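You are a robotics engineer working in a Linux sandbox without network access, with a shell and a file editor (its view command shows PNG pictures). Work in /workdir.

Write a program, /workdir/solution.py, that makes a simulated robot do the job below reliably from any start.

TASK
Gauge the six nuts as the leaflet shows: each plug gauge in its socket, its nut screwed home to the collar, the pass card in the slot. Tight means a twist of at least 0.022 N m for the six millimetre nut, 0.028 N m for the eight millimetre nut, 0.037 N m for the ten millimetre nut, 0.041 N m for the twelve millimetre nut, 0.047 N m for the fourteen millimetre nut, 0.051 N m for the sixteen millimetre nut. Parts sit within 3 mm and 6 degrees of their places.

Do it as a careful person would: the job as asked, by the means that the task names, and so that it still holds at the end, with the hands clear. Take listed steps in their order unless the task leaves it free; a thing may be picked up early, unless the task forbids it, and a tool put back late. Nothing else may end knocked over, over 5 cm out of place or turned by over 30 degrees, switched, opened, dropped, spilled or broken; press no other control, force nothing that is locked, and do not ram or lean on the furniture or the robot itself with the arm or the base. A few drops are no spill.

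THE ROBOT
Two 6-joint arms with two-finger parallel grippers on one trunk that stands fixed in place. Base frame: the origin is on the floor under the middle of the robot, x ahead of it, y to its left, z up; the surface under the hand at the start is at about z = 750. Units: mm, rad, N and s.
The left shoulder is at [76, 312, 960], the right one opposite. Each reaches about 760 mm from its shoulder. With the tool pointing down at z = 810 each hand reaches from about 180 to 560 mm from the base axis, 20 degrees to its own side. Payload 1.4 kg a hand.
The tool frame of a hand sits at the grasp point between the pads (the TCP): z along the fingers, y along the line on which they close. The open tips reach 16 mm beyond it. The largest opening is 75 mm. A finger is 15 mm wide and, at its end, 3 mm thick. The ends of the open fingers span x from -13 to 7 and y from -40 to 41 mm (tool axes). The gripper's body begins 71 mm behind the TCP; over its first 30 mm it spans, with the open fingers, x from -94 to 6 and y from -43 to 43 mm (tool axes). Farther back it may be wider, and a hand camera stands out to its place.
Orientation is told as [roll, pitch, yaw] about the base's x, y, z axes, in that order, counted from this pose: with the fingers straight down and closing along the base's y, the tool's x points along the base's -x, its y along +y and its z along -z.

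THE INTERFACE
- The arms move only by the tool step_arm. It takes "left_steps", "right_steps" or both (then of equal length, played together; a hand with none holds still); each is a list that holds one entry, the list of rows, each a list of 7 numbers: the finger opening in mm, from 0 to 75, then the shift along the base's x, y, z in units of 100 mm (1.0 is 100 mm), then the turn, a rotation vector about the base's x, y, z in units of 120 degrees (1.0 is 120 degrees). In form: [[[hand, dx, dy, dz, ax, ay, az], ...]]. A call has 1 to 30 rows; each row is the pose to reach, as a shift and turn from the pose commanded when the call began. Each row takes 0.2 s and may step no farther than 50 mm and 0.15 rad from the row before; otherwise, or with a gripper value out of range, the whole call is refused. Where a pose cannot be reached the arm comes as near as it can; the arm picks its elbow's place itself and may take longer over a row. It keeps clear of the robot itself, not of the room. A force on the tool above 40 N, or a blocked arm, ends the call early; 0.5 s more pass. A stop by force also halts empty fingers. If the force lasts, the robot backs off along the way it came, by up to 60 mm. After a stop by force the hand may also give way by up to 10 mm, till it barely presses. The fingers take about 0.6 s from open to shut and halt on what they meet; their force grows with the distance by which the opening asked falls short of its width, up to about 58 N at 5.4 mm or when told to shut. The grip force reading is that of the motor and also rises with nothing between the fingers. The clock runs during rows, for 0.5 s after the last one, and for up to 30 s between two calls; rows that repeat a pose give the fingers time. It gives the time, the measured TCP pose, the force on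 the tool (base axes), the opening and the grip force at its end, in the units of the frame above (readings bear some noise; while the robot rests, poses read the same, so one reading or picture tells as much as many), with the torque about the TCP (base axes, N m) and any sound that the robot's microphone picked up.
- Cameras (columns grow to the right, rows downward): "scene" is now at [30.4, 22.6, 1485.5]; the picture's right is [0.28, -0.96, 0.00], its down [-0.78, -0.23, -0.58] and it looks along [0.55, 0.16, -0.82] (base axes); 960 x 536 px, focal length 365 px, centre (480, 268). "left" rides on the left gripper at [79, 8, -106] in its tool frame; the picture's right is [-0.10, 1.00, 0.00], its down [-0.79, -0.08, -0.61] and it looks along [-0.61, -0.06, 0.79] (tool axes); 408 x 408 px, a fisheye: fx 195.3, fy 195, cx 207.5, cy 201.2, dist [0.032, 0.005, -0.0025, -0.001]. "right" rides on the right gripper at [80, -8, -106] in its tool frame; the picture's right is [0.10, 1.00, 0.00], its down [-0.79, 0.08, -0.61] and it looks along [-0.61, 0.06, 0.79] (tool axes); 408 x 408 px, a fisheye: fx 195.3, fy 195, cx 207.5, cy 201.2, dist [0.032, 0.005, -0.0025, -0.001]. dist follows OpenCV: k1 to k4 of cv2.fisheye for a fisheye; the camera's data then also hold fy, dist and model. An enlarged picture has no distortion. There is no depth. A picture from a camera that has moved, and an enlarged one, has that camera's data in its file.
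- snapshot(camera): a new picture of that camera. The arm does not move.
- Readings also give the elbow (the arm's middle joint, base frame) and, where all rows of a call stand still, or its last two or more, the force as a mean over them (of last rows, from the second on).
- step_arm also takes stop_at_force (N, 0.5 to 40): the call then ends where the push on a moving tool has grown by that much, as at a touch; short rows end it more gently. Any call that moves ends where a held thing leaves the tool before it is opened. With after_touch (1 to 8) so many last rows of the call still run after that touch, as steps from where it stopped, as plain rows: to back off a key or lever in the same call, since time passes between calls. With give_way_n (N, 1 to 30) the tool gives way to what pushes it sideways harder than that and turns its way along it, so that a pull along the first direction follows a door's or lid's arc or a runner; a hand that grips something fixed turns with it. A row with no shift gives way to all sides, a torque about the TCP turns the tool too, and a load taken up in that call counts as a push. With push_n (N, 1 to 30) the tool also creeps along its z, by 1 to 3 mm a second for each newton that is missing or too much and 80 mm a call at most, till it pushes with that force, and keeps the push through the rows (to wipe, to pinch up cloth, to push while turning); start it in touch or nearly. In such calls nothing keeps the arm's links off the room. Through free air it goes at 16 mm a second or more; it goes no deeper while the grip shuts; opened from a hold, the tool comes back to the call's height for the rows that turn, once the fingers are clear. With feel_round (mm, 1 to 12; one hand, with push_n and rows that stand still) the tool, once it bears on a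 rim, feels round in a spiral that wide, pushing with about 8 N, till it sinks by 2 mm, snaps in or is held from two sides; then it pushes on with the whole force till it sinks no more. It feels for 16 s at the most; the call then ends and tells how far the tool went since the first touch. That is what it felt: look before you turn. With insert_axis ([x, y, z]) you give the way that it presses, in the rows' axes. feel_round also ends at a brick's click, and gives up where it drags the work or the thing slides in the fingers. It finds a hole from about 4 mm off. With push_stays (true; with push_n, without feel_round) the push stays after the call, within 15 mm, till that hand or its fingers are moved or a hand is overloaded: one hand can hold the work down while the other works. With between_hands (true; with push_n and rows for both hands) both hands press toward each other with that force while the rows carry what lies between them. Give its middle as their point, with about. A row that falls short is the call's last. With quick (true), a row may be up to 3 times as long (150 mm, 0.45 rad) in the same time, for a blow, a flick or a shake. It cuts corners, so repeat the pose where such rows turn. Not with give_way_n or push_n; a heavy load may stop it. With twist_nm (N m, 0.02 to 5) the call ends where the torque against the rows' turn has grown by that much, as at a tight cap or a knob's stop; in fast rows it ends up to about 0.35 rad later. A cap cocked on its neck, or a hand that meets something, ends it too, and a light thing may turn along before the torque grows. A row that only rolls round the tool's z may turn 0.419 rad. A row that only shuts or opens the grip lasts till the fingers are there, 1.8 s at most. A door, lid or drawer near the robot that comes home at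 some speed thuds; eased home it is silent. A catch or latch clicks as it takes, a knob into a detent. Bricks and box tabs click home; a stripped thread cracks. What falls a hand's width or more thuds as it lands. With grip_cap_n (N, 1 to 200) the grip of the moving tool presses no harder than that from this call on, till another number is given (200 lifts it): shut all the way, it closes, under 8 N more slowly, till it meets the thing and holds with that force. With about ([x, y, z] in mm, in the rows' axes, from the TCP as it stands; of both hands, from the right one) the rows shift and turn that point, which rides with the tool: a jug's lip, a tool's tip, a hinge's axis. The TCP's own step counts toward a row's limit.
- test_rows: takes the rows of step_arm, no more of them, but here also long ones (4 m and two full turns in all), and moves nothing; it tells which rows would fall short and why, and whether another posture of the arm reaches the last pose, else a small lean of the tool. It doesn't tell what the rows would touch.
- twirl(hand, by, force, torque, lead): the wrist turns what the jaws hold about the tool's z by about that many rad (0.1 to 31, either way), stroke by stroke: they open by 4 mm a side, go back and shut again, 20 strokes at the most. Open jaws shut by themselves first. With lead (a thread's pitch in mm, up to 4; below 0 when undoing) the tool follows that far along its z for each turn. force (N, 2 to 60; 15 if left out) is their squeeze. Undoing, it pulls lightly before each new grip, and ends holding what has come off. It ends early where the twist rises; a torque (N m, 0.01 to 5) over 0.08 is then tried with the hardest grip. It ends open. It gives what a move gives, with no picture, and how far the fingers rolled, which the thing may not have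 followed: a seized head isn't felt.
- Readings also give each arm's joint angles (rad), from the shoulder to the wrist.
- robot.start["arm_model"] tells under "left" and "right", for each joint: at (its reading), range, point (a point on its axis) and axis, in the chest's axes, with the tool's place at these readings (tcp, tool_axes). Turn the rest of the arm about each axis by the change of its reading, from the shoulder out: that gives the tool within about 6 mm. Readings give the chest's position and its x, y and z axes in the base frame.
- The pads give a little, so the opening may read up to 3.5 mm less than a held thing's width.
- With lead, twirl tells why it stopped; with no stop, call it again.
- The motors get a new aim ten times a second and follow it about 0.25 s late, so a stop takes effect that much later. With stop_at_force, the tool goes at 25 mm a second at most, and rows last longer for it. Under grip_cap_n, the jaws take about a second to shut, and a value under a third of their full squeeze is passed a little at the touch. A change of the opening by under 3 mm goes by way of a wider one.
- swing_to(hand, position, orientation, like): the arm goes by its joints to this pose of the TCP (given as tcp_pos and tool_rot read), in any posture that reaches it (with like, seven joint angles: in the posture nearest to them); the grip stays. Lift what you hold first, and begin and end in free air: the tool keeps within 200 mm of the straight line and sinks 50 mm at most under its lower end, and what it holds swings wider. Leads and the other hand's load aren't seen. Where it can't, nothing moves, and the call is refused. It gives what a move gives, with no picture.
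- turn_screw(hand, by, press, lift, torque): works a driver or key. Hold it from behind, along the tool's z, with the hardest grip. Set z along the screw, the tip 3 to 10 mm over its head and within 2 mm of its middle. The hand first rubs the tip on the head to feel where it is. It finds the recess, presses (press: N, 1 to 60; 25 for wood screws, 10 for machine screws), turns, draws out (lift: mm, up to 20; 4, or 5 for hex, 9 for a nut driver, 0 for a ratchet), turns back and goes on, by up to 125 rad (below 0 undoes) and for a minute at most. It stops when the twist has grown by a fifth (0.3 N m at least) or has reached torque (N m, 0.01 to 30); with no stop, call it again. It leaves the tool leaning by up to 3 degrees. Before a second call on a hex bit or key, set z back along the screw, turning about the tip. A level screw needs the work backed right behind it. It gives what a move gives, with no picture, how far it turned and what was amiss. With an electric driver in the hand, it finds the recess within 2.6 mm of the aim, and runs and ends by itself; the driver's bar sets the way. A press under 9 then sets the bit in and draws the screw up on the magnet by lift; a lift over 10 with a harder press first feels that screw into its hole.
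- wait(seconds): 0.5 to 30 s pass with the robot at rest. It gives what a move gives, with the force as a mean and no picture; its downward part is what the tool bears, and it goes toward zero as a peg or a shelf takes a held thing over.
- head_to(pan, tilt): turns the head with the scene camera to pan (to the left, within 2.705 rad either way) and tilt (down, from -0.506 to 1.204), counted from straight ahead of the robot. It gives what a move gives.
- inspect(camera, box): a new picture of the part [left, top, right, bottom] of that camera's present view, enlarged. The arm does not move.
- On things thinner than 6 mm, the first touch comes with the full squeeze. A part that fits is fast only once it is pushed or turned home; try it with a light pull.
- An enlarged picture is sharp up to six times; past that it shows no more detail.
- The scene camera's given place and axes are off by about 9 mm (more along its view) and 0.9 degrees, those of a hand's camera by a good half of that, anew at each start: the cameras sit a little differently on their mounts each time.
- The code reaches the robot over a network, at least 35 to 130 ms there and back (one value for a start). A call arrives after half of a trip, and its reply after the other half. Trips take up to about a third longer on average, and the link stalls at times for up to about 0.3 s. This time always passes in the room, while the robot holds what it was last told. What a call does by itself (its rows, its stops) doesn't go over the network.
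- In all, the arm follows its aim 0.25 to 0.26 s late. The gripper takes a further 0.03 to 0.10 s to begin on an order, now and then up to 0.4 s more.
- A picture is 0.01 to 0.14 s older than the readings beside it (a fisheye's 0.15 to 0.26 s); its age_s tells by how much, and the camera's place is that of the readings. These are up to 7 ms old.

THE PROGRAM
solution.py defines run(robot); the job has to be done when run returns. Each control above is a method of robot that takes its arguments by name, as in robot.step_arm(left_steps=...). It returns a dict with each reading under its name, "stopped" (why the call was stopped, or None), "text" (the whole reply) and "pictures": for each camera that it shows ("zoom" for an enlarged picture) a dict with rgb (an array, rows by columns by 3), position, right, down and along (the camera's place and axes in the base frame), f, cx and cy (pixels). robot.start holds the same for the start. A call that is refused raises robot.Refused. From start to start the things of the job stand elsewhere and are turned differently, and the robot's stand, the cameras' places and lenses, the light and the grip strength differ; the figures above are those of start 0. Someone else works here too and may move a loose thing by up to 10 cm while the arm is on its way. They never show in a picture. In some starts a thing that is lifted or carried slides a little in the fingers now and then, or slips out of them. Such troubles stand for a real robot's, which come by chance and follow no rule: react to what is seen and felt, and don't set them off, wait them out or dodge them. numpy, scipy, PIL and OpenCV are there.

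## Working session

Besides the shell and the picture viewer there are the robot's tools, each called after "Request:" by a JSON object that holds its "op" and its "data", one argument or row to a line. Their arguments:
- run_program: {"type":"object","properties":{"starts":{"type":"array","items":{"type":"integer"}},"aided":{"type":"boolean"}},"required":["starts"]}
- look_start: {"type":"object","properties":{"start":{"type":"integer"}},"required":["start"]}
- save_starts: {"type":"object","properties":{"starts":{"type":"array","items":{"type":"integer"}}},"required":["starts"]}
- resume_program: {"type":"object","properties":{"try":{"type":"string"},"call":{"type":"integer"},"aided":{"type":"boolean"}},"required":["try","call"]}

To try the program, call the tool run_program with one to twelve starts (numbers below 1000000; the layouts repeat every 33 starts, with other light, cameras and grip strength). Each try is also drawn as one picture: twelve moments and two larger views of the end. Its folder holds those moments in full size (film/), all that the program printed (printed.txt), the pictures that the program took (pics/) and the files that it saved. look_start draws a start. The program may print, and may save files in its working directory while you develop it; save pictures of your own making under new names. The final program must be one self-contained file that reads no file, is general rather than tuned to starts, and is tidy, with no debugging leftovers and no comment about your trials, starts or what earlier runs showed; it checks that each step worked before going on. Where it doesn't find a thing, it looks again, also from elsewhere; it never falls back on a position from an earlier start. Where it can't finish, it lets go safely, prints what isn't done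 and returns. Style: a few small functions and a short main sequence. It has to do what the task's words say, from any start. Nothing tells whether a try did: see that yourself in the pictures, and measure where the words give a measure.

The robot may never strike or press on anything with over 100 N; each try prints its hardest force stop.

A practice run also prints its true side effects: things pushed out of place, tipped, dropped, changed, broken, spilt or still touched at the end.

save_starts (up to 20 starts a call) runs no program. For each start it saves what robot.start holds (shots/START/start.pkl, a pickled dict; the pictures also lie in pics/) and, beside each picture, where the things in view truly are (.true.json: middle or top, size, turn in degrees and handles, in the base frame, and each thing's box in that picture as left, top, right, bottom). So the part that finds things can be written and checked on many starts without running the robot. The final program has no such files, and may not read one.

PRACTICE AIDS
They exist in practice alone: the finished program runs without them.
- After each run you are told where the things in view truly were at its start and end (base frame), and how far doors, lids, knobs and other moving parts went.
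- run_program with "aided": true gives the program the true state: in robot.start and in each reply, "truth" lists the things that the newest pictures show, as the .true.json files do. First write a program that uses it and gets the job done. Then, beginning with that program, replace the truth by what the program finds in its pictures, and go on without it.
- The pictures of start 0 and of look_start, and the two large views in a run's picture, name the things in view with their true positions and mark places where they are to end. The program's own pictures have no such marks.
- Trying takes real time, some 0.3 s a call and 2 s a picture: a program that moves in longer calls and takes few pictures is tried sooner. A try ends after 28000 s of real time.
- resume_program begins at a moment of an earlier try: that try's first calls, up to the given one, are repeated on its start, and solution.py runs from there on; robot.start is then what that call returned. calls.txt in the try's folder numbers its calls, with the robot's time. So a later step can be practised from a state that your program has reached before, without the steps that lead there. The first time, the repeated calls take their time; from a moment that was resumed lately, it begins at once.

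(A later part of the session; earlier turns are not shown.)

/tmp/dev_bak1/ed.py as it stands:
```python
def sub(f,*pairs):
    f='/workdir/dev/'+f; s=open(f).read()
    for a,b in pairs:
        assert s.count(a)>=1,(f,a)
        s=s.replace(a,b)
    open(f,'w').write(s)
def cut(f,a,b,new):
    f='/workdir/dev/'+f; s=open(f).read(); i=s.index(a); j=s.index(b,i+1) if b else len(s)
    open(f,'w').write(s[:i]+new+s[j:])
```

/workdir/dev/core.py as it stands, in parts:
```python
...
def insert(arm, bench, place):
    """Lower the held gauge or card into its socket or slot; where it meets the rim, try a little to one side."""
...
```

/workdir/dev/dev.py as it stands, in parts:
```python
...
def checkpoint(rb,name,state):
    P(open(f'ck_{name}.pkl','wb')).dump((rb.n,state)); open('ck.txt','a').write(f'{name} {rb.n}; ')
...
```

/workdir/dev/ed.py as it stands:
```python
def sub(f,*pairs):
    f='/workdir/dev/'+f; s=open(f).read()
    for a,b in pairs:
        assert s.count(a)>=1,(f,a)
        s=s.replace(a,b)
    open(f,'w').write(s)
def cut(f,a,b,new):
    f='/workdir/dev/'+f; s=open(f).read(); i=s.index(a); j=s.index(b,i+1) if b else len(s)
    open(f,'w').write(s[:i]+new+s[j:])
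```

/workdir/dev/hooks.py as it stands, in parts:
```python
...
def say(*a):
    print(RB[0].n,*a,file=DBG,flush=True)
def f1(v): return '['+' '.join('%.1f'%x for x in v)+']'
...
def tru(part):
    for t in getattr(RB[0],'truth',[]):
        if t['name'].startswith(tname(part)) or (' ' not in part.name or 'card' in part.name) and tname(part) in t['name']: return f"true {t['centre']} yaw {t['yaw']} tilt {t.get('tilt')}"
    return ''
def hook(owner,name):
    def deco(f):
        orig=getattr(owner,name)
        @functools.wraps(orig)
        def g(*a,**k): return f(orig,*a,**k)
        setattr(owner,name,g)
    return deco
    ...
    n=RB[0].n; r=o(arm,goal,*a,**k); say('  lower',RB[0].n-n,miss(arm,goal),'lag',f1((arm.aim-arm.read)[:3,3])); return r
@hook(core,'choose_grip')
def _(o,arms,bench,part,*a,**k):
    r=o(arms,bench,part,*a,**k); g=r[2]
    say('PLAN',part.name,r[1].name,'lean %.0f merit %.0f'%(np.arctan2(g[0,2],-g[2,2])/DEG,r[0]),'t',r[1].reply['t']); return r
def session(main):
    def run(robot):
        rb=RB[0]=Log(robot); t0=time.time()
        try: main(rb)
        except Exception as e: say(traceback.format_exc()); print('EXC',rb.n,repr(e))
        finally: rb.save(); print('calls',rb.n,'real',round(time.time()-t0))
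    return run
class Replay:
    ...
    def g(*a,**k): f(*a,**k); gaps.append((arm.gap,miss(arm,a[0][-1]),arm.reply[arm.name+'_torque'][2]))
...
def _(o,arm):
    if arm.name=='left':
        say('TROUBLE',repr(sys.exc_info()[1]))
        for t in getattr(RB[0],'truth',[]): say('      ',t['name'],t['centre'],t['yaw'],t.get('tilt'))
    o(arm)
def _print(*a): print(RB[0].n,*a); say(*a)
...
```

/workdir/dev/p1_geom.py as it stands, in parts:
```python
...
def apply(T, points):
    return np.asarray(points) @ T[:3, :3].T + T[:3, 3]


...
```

```bash
cd /tmp/w; time python3 /workdir/dev/t_sur.py; cd /workdir/dev; python3 - <<'E'
from ed import *
cut('hooks.py',"@hook(core,'choose_grip')","def session","""@hook(core,'choose_grip')
def _(o,arms,bench,part,*a,**k):
    n=RB[0].n; r=o(arms,bench,part,*a,**k); g=r[1]
    say('PLAN',part.name,r[0].name,'lean %.0f'%(np.arctan2(g[0,2],-g[2,2])/DEG),'h %.0f'%apply(g,GRIP)[2],'calls',RB[0].n-n,'t',r[0].reply['t']); return r
@hook(core,'persist')
def _(o,arms,bench,step,part):
    w=bench.wide; checkpoint(RB[0],part.name.replace(' ','')[:5],(bench,arms)); return o(arms,bench,step,part)
""")
sub('hooks.py',("        say('TROUBLE',repr(sys.exc_info()[1]))\n        for t in getattr(RB[0],'truth',[]): say('      ',t['name'],t['centre'],t['yaw'],t.get('tilt'))\n","        say('WITHDRAW',[(t['name'][:9],t['centre'],t['yaw'],t.get('tilt')) for t in getattr(RB[0],'truth',[])])\n"))
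E
cat >> hooks.py <<'E'
@hook(core.Bench,'review')
def _(o,b):
    o(b)
    for t in b.things: say('   review',t.name,None if t.pose is None else f1(apply(t.pose,(0,0,t.length/2))),tru(t))
E
cat > /workdir/solution.py <<'E'
import sys; sys.path.insert(0,'/workdir/dev')
from hooks import *
PICS[0]=False
run=session(core.run)
E
du -sh /workdir/runs/017_start132; du -sh /workdir/runs; ls /workdir/runs/017_start132 | head -30
```

```text
66 q1.00 tray-nuts [-0.23  0.44] nut spread [0.4  0.79] corr [-2.35  4.65  4.81  0.44  0.36 -0.31] 6s
67 q1.00 tray-nuts [-0.09 -0.28] nut spread [1.15 1.11] corr [-4.4   2.54  0.93  0.25  0.7  -0.58] 7s
68 q1.00 tray-nuts [ 0.29 -0.41] nut spread [0.68 0.69] corr [-0.76 -3.31 -9.42  0.03  0.09 -0.09] 6s
69 q1.00 tray-nuts [-0.36  0.41] nut spread [0.45 0.85] corr [ 0.26  3.82 11.42 -0.09  0.05 -0.05] 7s
70 q0.99 tray-nuts [ 0.29 -0.02] nut spread [0.52 0.46] corr [-1.69  3.03 -1.17  0.53  0.26 -0.22] 7s
71 q0.99 tray-nuts [nan nan] nut spread [0.76 0.53] corr [ 2.44  4.74  0.37  0.66 -0.41  0.39] 6s
72 q0.99 tray-nuts [-0.22 -0.2 ] nut spread [0.85 1.22] corr [-2.55 -3.63 -1.03 -0.5   0.42 -0.4 ] 6s
73 q0.99 tray-nuts [-0.46  0.04] nut spread [0.51 0.34] corr [-1.73 -1.06 11.71 -0.79  0.28 -0.24] 5s
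74 q0.98 tray-nuts [0.16 0.02] nut spread [0.48 0.23] corr [-0.93  1.85 -5.81  0.55  0.13 -0.1 ] 8s
75 q0.99 tray-nuts [nan nan] nut spread [0.34 0.46] corr [-3.31 -4.74 -7.33 -0.27  0.57 -0.51] 7s
76 q0.99 tray-nuts [-0.49  0.01] nut spread [0.51 0.67] corr [-2.93  0.09 -6.96  0.3   0.4  -0.35] 6s
77 q0.99 tray-nuts [0.16 0.24] nut spread [0.7  0.43] corr [ 1.48  0.25 -5.8   0.37 -0.26  0.26] 6s
99 q1.00 tray-nuts [-0.36  0.09] nut spread [0.87 1.15] corr [-1.94 -0.88  7.48 -0.51  0.29 -0.24] 5s
100 q1.00 tray-nuts [-0.16 -0.34] nut spread [0.25 0.38] corr [ 3.04 -2.1  -2.46 -0.1  -0.49  0.44] 5s
101 q1.00 tray-nuts [ 0.18 -0.41] nut spread [0.75 0.43] corr [ -1.5   -3.42 -11.86   0.14   0.21  -0.18] 5s
102 q1.00 tray-nuts [-0.47  0.45] nut spread [0.33 0.67] corr [-2.82  6.3  13.22  0.15  0.53 -0.45] 4s
103 q0.99 tray-nuts [ 0.23 -0.01] nut spread [0.77 1.56] corr [-2.3  -0.18 -2.26  0.1   0.36 -0.3 ] 6s
105 q0.99 tray-nuts [-0.3  -0.15] nut spread [0.53 0.93] corr [ 2.44  1.91 10.47 -0.18 -0.29  0.29] 5s
274M	/workdir/runs/017_start132
6.8G	/workdir/runs
calls.txt
ck.txt
ck_card.pkl
ck_g10.pkl
ck_g12.pkl
ck_g14.pkl
ck_g16.pkl
ck_g6.pkl
ck_g8.pkl
ck_n10.pkl
ck_n12.pkl
ck_n14.pkl
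ck_n16.pkl
ck_n6.pkl
ck_n8.pkl
ck_setup.pkl
dbg.txt
film
film.png
log.pkl
pics
printed.txt
solution.py
v0018a.jpg
v0018b.jpg
v0023a.jpg
v0023b.jpg
v0028a.jpg
v0028b.jpg
v0033a.jpg
real	1m47.907s
user	1m41.663s
sys	0m5.405s
```

```bash
cd /workdir; cat solution.py; cd /tmp/w && python3 -c "
import sys; sys.path.insert(0,'/workdir/dev')
import hooks; print('ok')"; tail -n 12 /workdir/dev/hooks.py; rm -rf /workdir/runs/018_start*/pics /workdir/runs/017_start*/pics; df -h /workdir | tail -n 1
```

```text
import sys; sys.path.insert(0,'/workdir/dev')
from hooks import *
PICS[0]=False
run=session(core.run)
ok
        except FileExistsError: k+=1
@hook(core,'withdraw')
def _(o,arm):
    if arm.name=='left':
        say('WITHDRAW',[(t['name'][:9],t['centre'],t['yaw'],t.get('tilt')) for t in getattr(RB[0],'truth',[])])
    o(arm)
def _print(*a): print(RB[0].n,*a); say(*a)
core.print=_print
@hook(core.Bench,'review')
def _(o,b):
    o(b)
    for t in b.things: say('   review',t.name,None if t.pose is None else f1(apply(t.pose,(0,0,t.length/2))),tru(t))
/dev/vda        252G  8.1G   74G  10% /
```

Request:
{"op": "run_program", "data": {
  "starts": [136,138,139,141,165,166,167,168,170,173,175,176],
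  "aided": true
}}

```text
start 136: the program ran to its end; ended at 2390 s after 1456 calls; force stops 0; side effects: none; picture: runs/020_start136/film.png
truly, at the start (base frame, mm): white plug gauge middle [531.0, 137.0, 793.0], turned -91.0 degrees; yellow plug gauge middle [421.0, 139.0, 794.0], turned -91.0 degrees; red plug gauge middle [476.0, 138.0, 795.0], turned -91.0 degrees; green plug gauge middle [532.0, 193.0, 795.0], turned -91.0 degrees; blue plug gauge middle [422.0, 195.0, 796.0], turned -91.0 degrees; purple plug gauge middle [477.0, 194.0, 796.0], turned -91.0 degrees; green pass card middle [370.0, 168.0, 787.0], turned -91.0 degrees; six millimetre nut middle [311.0, -367.0, 762.0], turned -121.0 degrees; eight millimetre nut middle [396.0, -326.0, 765.0], turned -99.0 degrees; ten millimetre nut middle [450.0, -316.0, 768.0], turned -33.0 degrees; twelve millimetre nut middle [322.0, -333.0, 771.0], turned -13.0 degrees; fourteen millimetre nut middle [381.0, -364.0, 774.0], turned 6.0 degrees; sixteen millimetre nut middle [443.0, -385.0, 777.0], turned -99.0 degrees; first off tray middle [392.0, -351.0, 758.0], turned -99.0 degrees; wooden gauge holder middle [452.0, 166.0, 763.0], turned -91.0 degrees; leaflet middle [668.0, -125.0, 883.0], turned -96.0 degrees
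truly, at the end (base frame, mm): white plug gauge middle [416.0, -10.0, 795.0], turned -95.0 degrees; yellow plug gauge middle [416.0, -65.0, 795.0], turned -95.0 degrees; red plug gauge middle [416.0, -120.0, 796.0], turned -96.0 degrees; green plug gauge middle [476.0, -10.0, 796.0], turned -155.0 degrees; blue plug gauge middle [476.0, -65.0, 797.0], turned -155.0 degrees; purple plug gauge middle [476.0, -120.0, 797.0], turned -154.0 degrees; green pass card middle [446.0, -172.0, 788.0], turned -90.0 degrees; six millimetre nut middle [416.0, -10.0, 834.0], turned -49.0 degrees; eight millimetre nut middle [416.0, -65.0, 837.0], turned -64.0 degrees; ten millimetre nut middle [416.0, -120.0, 840.0], turned 114.0 degrees; twelve millimetre nut middle [476.0, -10.0, 843.0], turned 105.0 degrees; fourteen millimetre nut middle [476.0, -65.0, 846.0], turned 146.0 degrees; sixteen millimetre nut middle [476.0, -120.0, 849.0], turned 86.0 degrees; small open cardboard box middle [453.0, -643.0, 867.0], turned 90.0 degrees; first off tray middle [392.0, -351.0, 758.0], turned -99.0 degrees
1456 All six nuts are gauged.
calls 1456 real 3411

start 138: the program ran to its end; ended at 2422 s after 1487 calls; force stops 0; side effects: none; picture: runs/020_start138/film.png
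truly, at the start (base frame, mm): white plug gauge middle [551.0, 44.0, 793.0], turned -101.0 degrees; yellow plug gauge middle [443.0, 65.0, 794.0], turned -101.0 degrees; red plug gauge middle [497.0, 54.0, 795.0], turned -101.0 degrees; green plug gauge middle [562.0, 99.0, 795.0], turned -101.0 degrees; blue plug gauge middle [454.0, 120.0, 796.0], turned -101.0 degrees; purple plug gauge middle [508.0, 109.0, 796.0], turned -101.0 degrees; green pass card middle [397.0, 102.0, 787.0], turned -101.0 degrees; six millimetre nut middle [438.0, -411.0, 762.0], turned 105.0 degrees; eight millimetre nut middle [518.0, -382.0, 765.0], turned -126.0 degrees; ten millimetre nut middle [563.0, -415.0, 768.0], turned -126.0 degrees; twelve millimetre nut middle [446.0, -359.0, 771.0], turned -61.0 degrees; fourteen millimetre nut middle [488.0, -424.0, 774.0], turned -126.0 degrees; sixteen millimetre nut middle [532.0, -457.0, 777.0], turned -126.0 degrees; first off tray middle [503.0, -403.0, 758.0], turned -126.0 degrees; small open cardboard box middle [553.0, -693.0, 867.0], turned 90.0 degrees; wooden gauge holder middle [478.0, 86.0, 763.0], turned -101.0 degrees
truly, at the end (base frame, mm): white plug gauge middle [516.0, -60.0, 795.0], turned -97.0 degrees; yellow plug gauge middle [516.0, -115.0, 795.0], turned -97.0 degrees; red plug gauge middle [516.0, -170.0, 796.0], turned -96.0 degrees; green plug gauge middle [576.0, -60.0, 796.0], turned 145.0 degrees; blue plug gauge middle [576.0, -115.0, 797.0], turned -95.0 degrees; purple plug gauge middle [576.0, -170.0, 797.0], turned -94.0 degrees; green pass card middle [546.0, -222.0, 788.0], turned -90.0 degrees; six millimetre nut middle [516.0, -60.0, 834.0], turned 174.0 degrees; eight millimetre nut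 middle [516.0, -115.0, 837.0], turned -82.0 degrees; ten millimetre nut middle [516.0, -170.0, 840.0], turned -80.0 degrees; twelve millimetre nut middle [576.0, -60.0, 843.0], turned 46.0 degrees; fourteen millimetre nut middle [576.0, -115.0, 846.0], turned 12.0 degrees; sixteen millimetre nut middle [576.0, -170.0, 849.0], turned 11.0 degrees; first off tray middle [503.0, -403.0, 758.0], turned -126.0 degrees; small open cardboard box middle [553.0, -693.0, 867.0], turned 90.0 degrees
875 Mishap: the M6 nut is not where it was
1487 All six nuts are gauged.
calls 1487 real 3433

start 139: the program ran to its end; ended at 2498 s after 1535 calls; force stops 0; side effects: none; picture: runs/020_start139/film.png
truly, at the start (base frame, mm): white plug gauge middle [479.0, 129.0, 793.0], turned -87.0 degrees; yellow plug gauge middle [369.0, 123.0, 794.0], turned -87.0 degrees; red plug gauge middle [424.0, 126.0, 795.0], turned -87.0 degrees; green plug gauge middle [476.0, 185.0, 795.0], turned -87.0 degrees; blue plug gauge middle [366.0, 179.0, 796.0], turned -87.0 degrees; purple plug gauge middle [421.0, 182.0, 796.0], turned -87.0 degrees; green pass card middle [315.0, 148.0, 787.0], turned -87.0 degrees; six millimetre nut middle [375.0, -290.0, 762.0], turned 27.0 degrees; eight millimetre nut middle [479.0, -262.0, 765.0], turned -92.0 degrees; ten millimetre nut middle [511.0, -256.0, 768.0], turned -95.0 degrees; twelve millimetre nut middle [415.0, -233.0, 771.0], turned -69.0 degrees; fourteen millimetre nut middle [412.0, -291.0, 774.0], turned -94.0 degrees; sixteen millimetre nut middle [506.0, -308.0, 777.0], turned -95.0 degrees; small open cardboard box middle [503.0, -593.0, 867.0], turned 90.0 degrees; first off tray middle [454.0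, -278.0, 758.0], turned -95.0 degrees; wooden gauge holder middle [397.0, 153.0, 763.0], turned -87.0 degrees
truly, at the end (base frame, mm): white plug gauge middle [466.0, 40.0, 795.0], turned -97.0 degrees; yellow plug gauge middle [466.0, -15.0, 795.0], turned -97.0 degrees; red plug gauge middle [466.0, -70.0, 796.0], turned -96.0 degrees; green plug gauge middle [526.0, 40.0, 796.0], turned -155.0 degrees; blue plug gauge middle [526.0, -15.0, 797.0], turned -95.0 degrees; purple plug gauge middle [526.0, -70.0, 797.0], turned -94.0 degrees; green pass card middle [496.0, -122.0, 788.0], turned -90.0 degrees; six millimetre nut middle [466.0, 40.0, 834.0], turned 68.0 degrees; eight millimetre nut middle [466.0, -15.0, 837.0], turned -65.0 degrees; ten millimetre nut middle [466.0, -70.0, 840.0], turned -65.0 degrees; twelve millimetre nut middle [526.0, 40.0, 843.0], turned 45.0 degrees; fourteen millimetre nut middle [526.0, -15.0, 846.0], turned 25.0 degrees; sixteen millimetre nut middle [526.0, -70.0, 849.0], turned 86.0 degrees; small open cardboard box middle [503.0, -593.0, 867.0], turned 90.0 degrees; first off tray middle [454.0, -278.0, 758.0], turned -95.0 degrees; wooden gauge holder middle [397.0, 152.0, 763.0], turned -87.0 degrees
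863 Mishap: the M6 nut is not where it was
1535 All six nuts are gauged.
calls 1535 real 3535

start 141: the program ran to its end; ended at 2468 s after 1531 calls; force stops 0; side effects: none; picture: runs/020_start141/film.png
truly, at the start (base frame, mm): white plug gauge middle [594.0, 161.0, 793.0], turned -120.0 degrees; yellow plug gauge middle [499.0, 216.0, 794.0], turned -120.0 degrees; red plug gauge middle [547.0, 188.0, 795.0], turned -120.0 degrees; green plug gauge middle [622.0, 209.0, 795.0], turned -120.0 degrees; blue plug gauge middle [527.0, 265.0, 796.0], turned -120.0 degrees; purple plug gauge middle [575.0, 237.0, 796.0], turned -120.0 degrees; green pass card middle [468.0, 267.0, 787.0], turned -120.0 degrees; six millimetre nut middle [420.0, -235.0, 762.0], turned -100.0 degrees; eight millimetre nut middle [483.0, -193.0, 765.0], turned -100.0 degrees; ten millimetre nut middle [537.0, -203.0, 768.0], turned -100.0 degrees; twelve millimetre nut middle [416.0, -181.0, 771.0], turned 129.0 degrees; fourteen millimetre nut middle [474.0, -244.0, 774.0], turned -100.0 degrees; sixteen millimetre nut middle [544.0, -249.0, 777.0], turned 18.0 degrees; small open cardboard box middle [553.0, -543.0, 867.0], turned 90.0 degrees; first off tray middle [478.0, -219.0, 758.0], turned -100.0 degrees; wooden gauge holder middle [539.0, 225.0, 763.0], turned -120.0 degrees
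truly, at the end (base frame, mm): white plug gauge middle [516.0, 90.0, 795.0], turned -157.0 degrees; yellow plug gauge middle [516.0, 35.0, 795.0], turned -156.0 degrees; red plug gauge middle [516.0, -20.0, 796.0], turned -156.0 degrees; green plug gauge middle [576.0, 90.0, 796.0], turned -155.0 degrees; blue plug gauge middle [576.0, 35.0, 797.0], turned -155.0 degrees; purple plug gauge middle [576.0, -20.0, 797.0], turned -154.0 degrees; green pass card middle [546.0, -72.0, 788.0], turned -90.0 degrees; six millimetre nut middle [516.0, 90.0, 834.0], turned -54.0 degrees; eight millimetre nut middle [516.0, 35.0, 837.0], turned -66.0 degrees; ten millimetre nut middle [516.0, -20.0, 840.0], turned -66.0 degrees; twelve millimetre nut middle [576.0, 90.0, 843.0], turned -134.0 degrees; fourteen millimetre nut middle [576.0, 35.0, 846.0], turned 86.0 degrees; sixteen millimetre nut middle [576.0, -20.0, 849.0], turned 145.0 degrees; small open cardboard box middle [553.0, -543.0, 867.0], turned 90.0 degrees; first off tray middle [478.0, -219.0, 758.0], turned -100.0 degrees
1531 All six nuts are gauged.
calls 1531 real 3549

start 165: the program ran to its end; ended at 2444 s after 1498 calls; force stops 0; side effects: none; picture: runs/020_start165/film.png
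truly, at the start (base frame, mm): white plug gauge middle [509.0, 216.0, 793.0], turned -70.0 degrees; yellow plug gauge middle [406.0, 179.0, 794.0], turned -70.0 degrees; red plug gauge middle [458.0, 198.0, 795.0], turned -70.0 degrees; green plug gauge middle [490.0, 269.0, 795.0], turned -70.0 degrees; blue plug gauge middle [387.0, 232.0, 796.0], turned -70.0 degrees; purple plug gauge middle [438.0, 250.0, 796.0], turned -70.0 degrees; green pass card middle [347.0, 188.0, 787.0], turned -70.0 degrees; six millimetre nut middle [450.0, -294.0, 762.0], turned 41.0 degrees; eight millimetre nut middle [506.0, -230.0, 765.0], turned -105.0 degrees; ten millimetre nut middle [539.0, -240.0, 768.0], turned -87.0 degrees; twelve millimetre nut middle [429.0, -245.0, 771.0], turned -87.0 degrees; fourteen millimetre nut middle [494.0, -279.0, 774.0], turned -77.0 degrees; sixteen millimetre nut middle [541.0, -292.0, 777.0], turned -87.0 degrees; small open cardboard box middle [503.0, -543.0, 867.0], turned 90.0 degrees; first off tray middle [485.0, -269.0, 758.0], turned -87.0 degrees; wooden gauge holder middle [425.0, 215.0, 763.0], turned -70.0 degrees
truly, at the end (base frame, mm): white plug gauge middle [466.0, 90.0, 795.0], turned -96.0 degrees; yellow plug gauge middle [466.0, 35.0, 795.0], turned -97.0 degrees; red plug gauge middle [466.0, -20.0, 796.0], turned -95.0 degrees; green plug gauge middle [526.0, 90.0, 796.0], turned -95.0 degrees; blue plug gauge middle [526.0, 35.0, 797.0], turned -94.0 degrees; purple plug gauge middle [526.0, -20.0, 797.0], turned -94.0 degrees; green pass card middle [496.0, -72.0, 788.0], turned -90.0 degrees; six millimetre nut middle [466.0, 90.0, 834.0], turned 129.0 degrees; eight millimetre nut middle [466.0, 35.0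, 837.0], turned 8.0 degrees; ten millimetre nut middle [466.0, -20.0, 840.0], turned -65.0 degrees; twelve millimetre nut middle [526.0, 90.0, 843.0], turned 1.0 degrees; fourteen millimetre nut middle [526.0, 35.0, 846.0], turned 86.0 degrees; sixteen millimetre nut middle [526.0, -20.0, 849.0], turned 87.0 degrees; small open cardboard box middle [503.0, -543.0, 867.0], turned 90.0 degrees; wooden gauge holder middle [424.0, 215.0, 763.0], turned -70.0 degrees; first off tray middle [485.0, -269.0, 758.0], turned -87.0 degrees
1498 All six nuts are gauged.
calls 1498 real 3483

start 166: the program ran to its end; ended at 2371 s after 1496 calls; force stops 0; side effects: none; picture: runs/020_start166/film.png
truly, at the start (base frame, mm): white plug gauge middle [471.0, 25.0, 793.0], turned -75.0 degrees; yellow plug gauge middle [365.0, -3.0, 794.0], turned -75.0 degrees; red plug gauge middle [418.0, 11.0, 795.0], turned -75.0 degrees; green plug gauge middle [457.0, 80.0, 795.0], turned -75.0 degrees; blue plug gauge middle [350.0, 51.0, 796.0], turned -75.0 degrees; purple plug gauge middle [404.0, 65.0, 796.0], turned -75.0 degrees; green pass card middle [307.0, 11.0, 787.0], turned -75.0 degrees; six millimetre nut middle [356.0, -481.0, 762.0], turned -135.0 degrees; eight millimetre nut middle [403.0, -368.0, 765.0], turned -177.0 degrees; ten millimetre nut middle [452.0, -361.0, 768.0], turned 85.0 degrees; twelve millimetre nut middle [342.0, -411.0, 771.0], turned -64.0 degrees; fourteen millimetre nut middle [414.0, -434.0, 774.0], turned -64.0 degrees; sixteen millimetre nut middle [460.0, -409.0, 777.0], turned 33.0 degrees; first off tray middle [403.0, -410.0, 758.0], turned -64.0 degrees; wooden gauge holder middle [387.0, 32.0, 763.0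], turned -75.0 degrees
truly, at the end (base frame, mm): white plug gauge middle [466.0, -60.0, 795.0], turned -97.0 degrees; yellow plug gauge middle [466.0, -115.0, 795.0], turned -97.0 degrees; red plug gauge middle [466.0, -170.0, 796.0], turned -95.0 degrees; green plug gauge middle [526.0, -60.0, 796.0], turned -95.0 degrees; blue plug gauge middle [526.0, -115.0, 797.0], turned -95.0 degrees; purple plug gauge middle [526.0, -170.0, 797.0], turned -94.0 degrees; green pass card middle [496.0, -222.0, 788.0], turned -90.0 degrees; six millimetre nut middle [466.0, -60.0, 834.0], turned -67.0 degrees; eight millimetre nut middle [466.0, -115.0, 837.0], turned -69.0 degrees; ten millimetre nut middle [466.0, -170.0, 840.0], turned 102.0 degrees; twelve millimetre nut middle [526.0, -60.0, 843.0], turned 46.0 degrees; fourteen millimetre nut middle [526.0, -115.0, 846.0], turned 71.0 degrees; sixteen millimetre nut middle [526.0, -170.0, 849.0], turned -169.0 degrees; first off tray middle [403.0, -410.0, 758.0], turned -64.0 degrees; small open cardboard box middle [503.0, -693.0, 867.0], turned 90.0 degrees
1496 All six nuts are gauged.
calls 1496 real 3451

start 167: the program ran to its end; ended at 2434 s after 1468 calls; force stops 0; side effects: none; picture: runs/020_start167/film.png
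truly, at the start (base frame, mm): white plug gauge middle [561.0, 125.0, 793.0], turned -87.0 degrees; yellow plug gauge middle [451.0, 118.0, 794.0], turned -87.0 degrees; red plug gauge middle [506.0, 122.0, 795.0], turned -87.0 degrees; green plug gauge middle [558.0, 181.0, 795.0], turned -87.0 degrees; blue plug gauge middle [448.0, 174.0, 796.0], turned -87.0 degrees; purple plug gauge middle [503.0, 178.0, 796.0], turned -87.0 degrees; green pass card middle [398.0, 143.0, 787.0], turned -87.0 degrees; six millimetre nut middle [317.0, -388.0, 762.0], turned 162.0 degrees; eight millimetre nut middle [392.0, -322.0, 765.0], turned 109.0 degrees; ten millimetre nut middle [442.0, -298.0, 768.0], turned 38.0 degrees; twelve millimetre nut middle [323.0, -340.0, 771.0], turned 149.0 degrees; fourteen millimetre nut middle [351.0, -378.0, 774.0], turned -95.0 degrees; sixteen millimetre nut middle [434.0, -343.0, 777.0], turned -77.0 degrees; first off tray middle [374.0, -330.0, 758.0], turned -77.0 degrees; leaflet middle [717.0, -179.0, 883.0], turned -90.0 degrees; wooden gauge holder middle [480.0, 148.0, 763.0], turned -87.0 degrees
truly, at the end (base frame, mm): white plug gauge middle [466.0, -10.0, 795.0], turned -93.0 degrees; yellow plug gauge middle [466.0, -65.0, 795.0], turned -95.0 degrees; red plug gauge middle [466.0, -120.0, 796.0], turned -95.0 degrees; green plug gauge middle [526.0, -10.0, 796.0], turned -155.0 degrees; blue plug gauge middle [526.0, -65.0, 797.0], turned -94.0 degrees; purple plug gauge middle [526.0, -120.0, 797.0], turned -154.0 degrees; green pass card middle [496.0, -172.0, 788.0], turned -90.0 degrees; six millimetre nut middle [466.0, -10.0, 834.0], turned -62.0 degrees; eight millimetre nut middle [466.0, -65.0, 837.0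], turned 176.0 degrees; ten millimetre nut middle [466.0, -120.0, 840.0], turned 39.0 degrees; twelve millimetre nut middle [526.0, -10.0, 843.0], turned -74.0 degrees; fourteen millimetre nut middle [526.0, -65.0, 846.0], turned 86.0 degrees; sixteen millimetre nut middle [526.0, -120.0, 849.0], turned 71.0 degrees; first off tray middle [374.0, -330.0, 758.0], turned -77.0 degrees; small open cardboard box middle [503.0, -643.0, 867.0], turned 90.0 degrees
1468 All six nuts are gauged.
calls 1468 real 3472

start 168: the program ran to its end; ended at 2411 s after 1475 calls; force stops 0; side effects: none; picture: runs/020_start168/film.png
truly, at the start (base frame, mm): white plug gauge middle [520.0, 124.0, 793.0], turned -77.0 degrees; yellow plug gauge middle [413.0, 99.0, 794.0], turned -77.0 degrees; red plug gauge middle [467.0, 111.0, 795.0], turned -77.0 degrees; green plug gauge middle [507.0, 178.0, 795.0], turned -77.0 degrees; blue plug gauge middle [400.0, 153.0, 796.0], turned -77.0 degrees; purple plug gauge middle [454.0, 166.0, 796.0], turned -77.0 degrees; green pass card middle [356.0, 114.0, 787.0], turned -77.0 degrees; six millimetre nut middle [318.0, -448.0, 762.0], turned -78.0 degrees; eight millimetre nut middle [361.0, -386.0, 765.0], turned -78.0 degrees; ten millimetre nut middle [432.0, -365.0, 768.0], turned -105.0 degrees; twelve millimetre nut middle [307.0, -398.0, 771.0], turned -78.0 degrees; fourteen millimetre nut middle [372.0, -437.0, 774.0], turned -78.0 degrees; sixteen millimetre nut middle [426.0, -426.0, 777.0], turned -78.0 degrees; first off tray middle [367.0, -412.0, 758.0], turned -78.0 degrees; leaflet middle [636.0, -216.0, 883.0], turned -91.0 degrees; wooden gauge holder middle [436.0, 133.0, 763.0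], turned -77.0 degrees
truly, at the end (base frame, mm): white plug gauge middle [416.0, -60.0, 795.0], turned -98.0 degrees; yellow plug gauge middle [416.0, -115.0, 795.0], turned -96.0 degrees; red plug gauge middle [416.0, -170.0, 796.0], turned -95.0 degrees; green plug gauge middle [476.0, -60.0, 796.0], turned -95.0 degrees; blue plug gauge middle [476.0, -115.0, 797.0], turned -95.0 degrees; purple plug gauge middle [476.0, -170.0, 797.0], turned -94.0 degrees; green pass card middle [446.0, -222.0, 788.0], turned -90.0 degrees; six millimetre nut middle [416.0, -60.0, 834.0], turned -7.0 degrees; eight millimetre nut middle [416.0, -115.0, 837.0], turned -5.0 degrees; ten millimetre nut middle [416.0, -170.0, 840.0], turned -79.0 degrees; twelve millimetre nut middle [476.0, -60.0, 843.0], turned 46.0 degrees; fourteen millimetre nut middle [476.0, -115.0, 846.0], turned 85.0 degrees; sixteen millimetre nut middle [476.0, -170.0, 849.0], turned 72.0 degrees; first off tray middle [367.0, -412.0, 758.0], turned -78.0 degrees; small open cardboard box middle [453.0, -693.0, 867.0], turned 90.0 degrees
1475 All six nuts are gauged.
calls 1475 real 3427

start 170: the program ran to its end; ended at 2487 s after 1517 calls; force stops 0; side effects: none; picture: runs/020_start170/film.png
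truly, at the start (base frame, mm): white plug gauge middle [547.0, 145.0, 793.0], turned -67.0 degrees; yellow plug gauge middle [445.0, 103.0, 794.0], turned -67.0 degrees; red plug gauge middle [496.0, 124.0, 795.0], turned -67.0 degrees; green plug gauge middle [525.0, 197.0, 795.0], turned -67.0 degrees; blue plug gauge middle [424.0, 154.0, 796.0], turned -67.0 degrees; purple plug gauge middle [474.0, 176.0, 796.0], turned -67.0 degrees; green pass card middle [387.0, 108.0, 787.0], turned -67.0 degrees; six millimetre nut middle [455.0, -305.0, 762.0], turned -100.0 degrees; eight millimetre nut middle [503.0, -270.0, 765.0], turned -98.0 degrees; ten millimetre nut middle [533.0, -267.0, 768.0], turned -9.0 degrees; twelve millimetre nut middle [450.0, -251.0, 771.0], turned 27.0 degrees; fourteen millimetre nut middle [509.0, -315.0, 774.0], turned -100.0 degrees; sixteen millimetre nut middle [563.0, -324.0, 777.0], turned -100.0 degrees; small open cardboard box middle [553.0, -593.0, 867.0], turned 90.0 degrees; first off tray middle [514.0, -289.0, 758.0], turned -100.0 degrees; wooden gauge holder middle [462.0, 140.0, 763.0], turned -67.0 degrees
truly, at the end (base frame, mm): white plug gauge middle [516.0, 40.0, 795.0], turned -97.0 degrees; yellow plug gauge middle [516.0, -15.0, 795.0], turned -95.0 degrees; red plug gauge middle [516.0, -70.0, 796.0], turned -95.0 degrees; green plug gauge middle [576.0, 40.0, 796.0], turned -95.0 degrees; blue plug gauge middle [576.0, -15.0, 797.0], turned -95.0 degrees; purple plug gauge middle [576.0, -70.0, 797.0], turned -92.0 degrees; green pass card middle [546.0, -122.0, 788.0], turned -90.0 degrees; six millimetre nut middle [516.0, 40.0, 834.0], turned -69.0 degrees; eight millimetre nut middle [516.0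, -15.0, 837.0], turned -66.0 degrees; ten millimetre nut middle [516.0, -70.0, 840.0], turned 53.0 degrees; twelve millimetre nut middle [576.0, 40.0, 843.0], turned 105.0 degrees; fourteen millimetre nut middle [576.0, -15.0, 846.0], turned 26.0 degrees; sixteen millimetre nut middle [576.0, -70.0, 849.0], turned 88.0 degrees; small open cardboard box middle [553.0, -593.0, 867.0], turned 90.0 degrees; first off tray middle [514.0, -289.0, 758.0], turned -100.0 degrees
97 Mishap: the M14 gauge has slipped out
1517 All six nuts are gauged.
calls 1517 real 3573

start 173: the program ran to its end; ended at 2435 s after 1560 calls; force stops 0; side effects: none; picture: runs/020_start173/film.png
truly, at the start (base frame, mm): white plug gauge middle [541.0, 129.0, 793.0], turned -74.0 degrees; yellow plug gauge middle [436.0, 98.0, 794.0], turned -74.0 degrees; red plug gauge middle [488.0, 114.0, 795.0], turned -74.0 degrees; green plug gauge middle [526.0, 183.0, 795.0], turned -74.0 degrees; blue plug gauge middle [420.0, 152.0, 796.0], turned -74.0 degrees; purple plug gauge middle [473.0, 167.0, 796.0], turned -74.0 degrees; green pass card middle [378.0, 111.0, 787.0], turned -74.0 degrees; six millimetre nut middle [424.0, -338.0, 762.0], turned -22.0 degrees; eight millimetre nut middle [463.0, -311.0, 765.0], turned -179.0 degrees; ten millimetre nut middle [527.0, -313.0, 768.0], turned -81.0 degrees; twelve millimetre nut middle [431.0, -309.0, 771.0], turned -99.0 degrees; fourteen millimetre nut middle [422.0, -374.0, 774.0], turned -102.0 degrees; sixteen millimetre nut middle [545.0, -379.0, 777.0], turned -134.0 degrees; first off tray middle [481.0, -343.0, 758.0], turned -99.0 degrees; leaflet middle [711.0, -165.0, 883.0], turned -91.0 degrees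; wooden gauge holder middle [457.0, 134.0, 763.0], turned -74.0 degrees
truly, at the end (base frame, mm): white plug gauge middle [516.0, -10.0, 794.0], turned -95.0 degrees; yellow plug gauge middle [516.0, -65.0, 795.0], turned -95.0 degrees; red plug gauge middle [516.0, -120.0, 796.0], turned -95.0 degrees; green plug gauge middle [576.0, -10.0, 796.0], turned -95.0 degrees; blue plug gauge middle [576.0, -65.0, 797.0], turned -94.0 degrees; purple plug gauge middle [576.0, -120.0, 797.0], turned -94.0 degrees; green pass card middle [546.0, -172.0, 788.0], turned -91.0 degrees; six millimetre nut middle [516.0, -10.0, 834.0], turned 54.0 degrees; eight millimetre nut middle [516.0, -65.0, 837.0], turned -127.0 degrees; ten millimetre nut middle [516.0, -120.0, 840.0], turned 42.0 degrees; twelve millimetre nut middle [576.0, -10.0, 843.0], turned -16.0 degrees; fourteen millimetre nut middle [576.0, -65.0, 846.0], turned 143.0 degrees; sixteen millimetre nut middle [576.0, -120.0, 849.0], turned 9.0 degrees; first off tray middle [481.0, -343.0, 758.0], turned -99.0 degrees; small open cardboard box middle [553.0, -643.0, 867.0], turned 90.0 degrees
1560 All six nuts are gauged.
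calls 1560 real 3523

start 175: the program ran to its end; ended at 2302 s after 1433 calls; force stops 0; side effects: none; picture: runs/020_start175/film.png
truly, at the start (base frame, mm): white plug gauge middle [513.0, 31.0, 793.0], turned -104.0 degrees; yellow plug gauge middle [406.0, 58.0, 794.0], turned -104.0 degrees; red plug gauge middle [460.0, 45.0, 795.0], turned -104.0 degrees; green plug gauge middle [527.0, 85.0, 795.0], turned -104.0 degrees; blue plug gauge middle [420.0, 113.0, 796.0], turned -104.0 degrees; purple plug gauge middle [474.0, 99.0, 796.0], turned -104.0 degrees; green pass card middle [363.0, 98.0, 787.0], turned -104.0 degrees; six millimetre nut middle [540.0, -434.0, 762.0], turned 54.0 degrees; eight millimetre nut middle [561.0, -353.0, 765.0], turned 166.0 degrees; ten millimetre nut middle [589.0, -367.0, 768.0], turned -100.0 degrees; twelve millimetre nut middle [486.0, -365.0, 771.0], turned -86.0 degrees; fourteen millimetre nut middle [530.0, -394.0, 774.0], turned 72.0 degrees; sixteen millimetre nut middle [579.0, -419.0, 777.0], turned -100.0 degrees; small open cardboard box middle [553.0, -693.0, 867.0], turned 90.0 degrees; first off tray middle [530.0, -383.0, 758.0], turned -100.0 degrees; wooden gauge holder middle [442.0, 78.0, 763.0], turned -104.0 degrees
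truly, at the end (base frame, mm): white plug gauge middle [516.0, -60.0, 795.0], turned -97.0 degrees; yellow plug gauge middle [516.0, -115.0, 795.0], turned -157.0 degrees; red plug gauge middle [516.0, -170.0, 796.0], turned -96.0 degrees; green plug gauge middle [576.0, -60.0, 796.0], turned -155.0 degrees; blue plug gauge middle [576.0, -115.0, 797.0], turned -155.0 degrees; purple plug gauge middle [576.0, -170.0, 797.0], turned -94.0 degrees; green pass card middle [546.0, -222.0, 788.0], turned -90.0 degrees; six millimetre nut middle [516.0, -60.0, 834.0], turned 172.0 degrees; eight millimetre nut middle [516.0, -115.0, 837.0], turned -141.0 degrees; ten millimetre nut middle [516.0, -170.0, 840.0], turned -81.0 degrees; twelve millimetre nut middle [576.0, -60.0, 843.0], turned 45.0 degrees; fourteen millimetre nut middle [576.0, -115.0, 846.0], turned -169.0 degrees; sixteen millimetre nut middle [576.0, -170.0, 849.0], turned 71.0 degrees; first off tray middle [530.0, -383.0, 758.0], turned -100.0 degrees; small open cardboard box middle [553.0, -693.0, 867.0], turned 90.0 degrees
1433 All six nuts are gauged.
calls 1433 real 3210

start 176: the program ran to its end; ended at 2391 s after 1470 calls; force stops 0; side effects: none; picture: runs/020_start176/film.png
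truly, at the start (base frame, mm): white plug gauge middle [495.0, 130.0, 793.0], turned -101.0 degrees; yellow plug gauge middle [387.0, 151.0, 794.0], turned -101.0 degrees; red plug gauge middle [441.0, 140.0, 795.0], turned -101.0 degrees; green plug gauge middle [506.0, 185.0, 795.0], turned -101.0 degrees; blue plug gauge middle [398.0, 206.0, 796.0], turned -101.0 degrees; purple plug gauge middle [452.0, 196.0, 796.0], turned -101.0 degrees; green pass card middle [341.0, 188.0, 787.0], turned -101.0 degrees; six millimetre nut middle [442.0, -440.0, 762.0], turned 52.0 degrees; eight millimetre nut middle [460.0, -338.0, 765.0], turned 116.0 degrees; ten millimetre nut middle [514.0, -316.0, 768.0], turned -55.0 degrees; twelve millimetre nut middle [427.0, -390.0, 771.0], turned 128.0 degrees; fourteen millimetre nut middle [499.0, -390.0, 774.0], turned -55.0 degrees; sixteen millimetre nut middle [544.0, -359.0, 777.0], turned -55.0 degrees; first off tray middle [484.0, -369.0, 758.0], turned -55.0 degrees; wooden gauge holder middle [422.0, 173.0, 763.0], turned -101.0 degrees; leaflet middle [728.0, -76.0, 883.0], turned -88.0 degrees
truly, at the end (base frame, mm): white plug gauge middle [466.0, -10.0, 795.0], turned -96.0 degrees; yellow plug gauge middle [466.0, -65.0, 795.0], turned -94.0 degrees; red plug gauge middle [466.0, -120.0, 796.0], turned -95.0 degrees; green plug gauge middle [526.0, -10.0, 796.0], turned -93.0 degrees; blue plug gauge middle [526.0, -65.0, 797.0], turned -155.0 degrees; purple plug gauge middle [526.0, -120.0, 797.0], turned -154.0 degrees; green pass card middle [496.0, -172.0, 788.0], turned -90.0 degrees; six millimetre nut middle [466.0, -10.0, 834.0], turned 112.0 degrees; eight millimetre nut middle [466.0, -65.0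, 837.0], turned -123.0 degrees; ten millimetre nut middle [466.0, -120.0, 840.0], turned -5.0 degrees; twelve millimetre nut middle [526.0, -10.0, 843.0], turned -133.0 degrees; fourteen millimetre nut middle [526.0, -65.0, 846.0], turned 86.0 degrees; sixteen millimetre nut middle [526.0, -120.0, 849.0], turned 69.0 degrees; small open cardboard box middle [503.0, -643.0, 867.0], turned 90.0 degrees; first off tray middle [484.0, -369.0, 758.0], turned -55.0 degrees; wooden gauge holder middle [421.0, 172.0, 763.0], turned -100.0 degrees
1470 All six nuts are gauged.
calls 1470 real 3334
```

```bash
cd /workdir/runs; grep -h -B8 -A3 "Mishap" 020_start138/dbg.txt 020_start139/dbg.txt 020_start170/dbg.txt | cut -c1-260; grep -h "review" 020_start138/dbg.txt 020_start170/dbg.txt | grep -i "nut\|M14" | cut -c1-150; grep -h TEXT 020_start*/dbg.txt | cut -c1-200 | head
```

```text
862   THREAD_LEFT 0.3
865   rise 25 [0.2 0.5 -2.0 0.0 0.3 0.1] gap 38.6
866 PLAN M6 nut right lean 32 h 21 calls 1 t 1351.9
870   sight r tray [-0.9 -0.7 -2.1 -0.1 0.4 0.2] q0.93
870     refit M6 nut q0.71 [0.2 -0.1 0.0 0.0 0.0 0.2] at [436.0 -412.5 762.0] true [438.0, -411.0, 762.0] yaw 105.0 tilt 0
872   settle 2 [-0.1 -0.7 0.5 -0.3 -0.2 0.0] trim [0.0 7.0 0.9 -1.4 5.5 6.5]
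875   sight r tray [1.2 -0.7 0.6 -0.0 -0.1 0.1] q0.99
875     refit M6 nut q0.16 [-0.8 0.2 0.0 0.0 0.0 0.2] at [435.3 -412.9 762.0] true [506.0, -426.0, 762.0] yaw 103.0 tilt 0
875 Mishap: the M6 nut is not where it was
875 WITHDRAW [('white plu', [516.0, -60.0, 795.0], -90.0, 0), ('yellow pl', [516.0, -115.0, 795.0], -90.0, 0), ('red plug ', [516.0, -170.0, 796.0], -90.0, 0), ('green plu', [576.0, -60.0, 796.0], 145.0, 0), ('blue plug', [576.0, -115.0, 797.0], -95.0, 0), ('p
877   grip (29.7,) gap 29.6 [-0.9 0.7 -1.6 0.1 0.0 -0.0]
882   rise 40 [-0.3 -0.4 -0.7 0.2 0.2 -0.1] gap 29.6
--
850   THREAD_LEFT 0.18
853   rise 25 [-0.1 -0.0 -0.0 -0.2 0.3 -0.0] gap 38.4
854 PLAN M6 nut right lean 40 h 21 calls 1 t 1294.5
858   sight r tray [0.1 -0.5 -0.7 -0.2 0.4 0.3] q0.98
858     refit M6 nut q0.74 [0.1 -0.1 0.0 0.0 0.0 1.5] at [370.7 -282.8 762.0] true [375.0, -290.0, 762.0] yaw 27.0 tilt 0
860   settle 2 [-1.5 1.0 -0.4 -0.2 0.3 0.3] trim [-1.0 -3.0 -0.5 9.3 5.7 4.9]
863   sight r tray [-1.3 -1.7 2.6 -0.2 -0.4 0.2] q0.79
863     refit M6 nut q0.01 [0.7 0.8 0.0 0.0 0.0 -0.0] at [371.0 -281.8 762.0] true [452.0, -287.0, 762.0] yaw 23.0 tilt 0
863 Mishap: the M6 nut is not where it was
863 WITHDRAW [('white plu', [466.0, 40.0, 795.0], -90.0, 0), ('yellow pl', [466.0, -15.0, 795.0], -91.0, 0), ('red plug ', [466.0, -70.0, 796.0], -91.0, 0), ('green plu', [526.0, 40.0, 796.0], -155.0, 0), ('blue plug', [526.0, -15.0, 797.0], -95.0, 0), ('purpl
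865   grip (30.1,) gap 29.9 [0.1 -0.0 -0.0 -0.0 0.0 -0.0]
870   rise 40 [0.0 -0.4 -0.2 0.0 0.1 -0.2] gap 29.9
--
84   sight l holder [-0.7 -0.6 -1.6 0.6 -0.0 -0.1] q0.92
84     refit M14 gauge q0.87 [-0.1 0.0 0.0 0.0 0.2 -0.6] at [425.8 148.6 796.0] true [424.0, 154.0, 796.0] yaw -67.0 tilt 0
86   settle 2 [0.2 0.2 0.1 0.1 0.1 0.0] trim [-1.5 1.7 6.8 -5.9 3.7 -0.1]
89   sight l holder [-0.6 0.6 -0.1 -0.0 0.0 0.0] q0.91
89     refit M14 gauge q0.86 [0.0 -0.2 0.0 -0.0 -0.0 -0.8] at [425.8 148.5 796.0] true [424.0, 154.0, 796.0] yaw -67.0 tilt 0
91   settle 1 [0.4 0.1 -0.4 0.0 -0.1 0.1] trim [-2.2 4.3 3.9 -4.6 0.8 -2.4]
92   grip (0, 60) gap 18.5 [-0.2 -0.3 -0.0 0.0 0.1 -0.2]
97   rise 35 [-3.0 0.6 -1.9 0.1 0.7 -0.2] gap 12.0
97 Mishap: the M14 gauge has slipped out
97 WITHDRAW [('white plu', [547.0, 145.0, 793.0], -67.0, 0), ('yellow pl', [445.0, 103.0, 794.0], -67.0, 0), ('red plug ', [496.0, 124.0, 795.0], -67.0, 0), ('green plu', [525.0, 197.0, 795.0], -67.0, 0), ('blue plug', [428.0, 154.0, 804.0], -71.0, 7), ('purpl
99   grip (22.0,) gap 22.0 [1.5 -0.9 1.4 -0.3 -0.4 0.0]
104   rise 40 [-0.8 -0.0 -0.8 0.1 -0.0 0.1] gap 22.0
886    review M14 gauge [571.0 -114.6 796.9] true [576.0, -115.0, 797.0] yaw -95.0 tilt 0
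886    review M6 nut [503.2 -426.8 762.0] true [506.0, -426.0, 762.0] yaw 103.0 tilt 0
886    review M8 nut [515.8 -383.0 765.0] true [518.0, -382.0, 765.0] yaw -126.0 tilt 0
886    review M10 nut [560.3 -415.6 768.0] true [563.0, -415.0, 768.0] yaw -126.0 tilt 0
886    review M12 nut [570.6 -59.8 843.2] true [576.0, -60.0, 843.0] yaw 46.0 tilt 0
886    review M14 nut [570.9 -114.7 846.2] true [576.0, -115.0, 846.0] yaw 12.0 tilt 0
886    review M16 nut [571.3 -169.6 849.2] true [576.0, -170.0, 849.0] yaw 11.0 tilt 0
110    review M14 gauge [425.0 148.9 796.0] true [423.0, 155.0, 796.0] yaw -73.0 tilt 0
110    review M6 nut [456.6 -310.8 762.0] true [455.0, -305.0, 762.0] yaw -100.0 tilt 0
110    review M8 nut [504.4 -275.8 765.0] true [503.0, -270.0, 765.0] yaw -98.0 tilt 0
110    review M10 nut [534.4 -273.0 768.0] true [533.0, -267.0, 768.0] yaw -9.0 tilt 0
110    review M12 nut [452.0 -256.3 771.0] true [450.0, -251.0, 771.0] yaw 27.0 tilt 0
110    review M14 nut [510.8 -320.6 774.0] true [509.0, -315.0, 774.0] yaw -100.0 tilt 0
110    review M16 nut [565.1 -330.2 777.0] true [563.0, -324.0, 777.0] yaw -100.0 tilt 0
```

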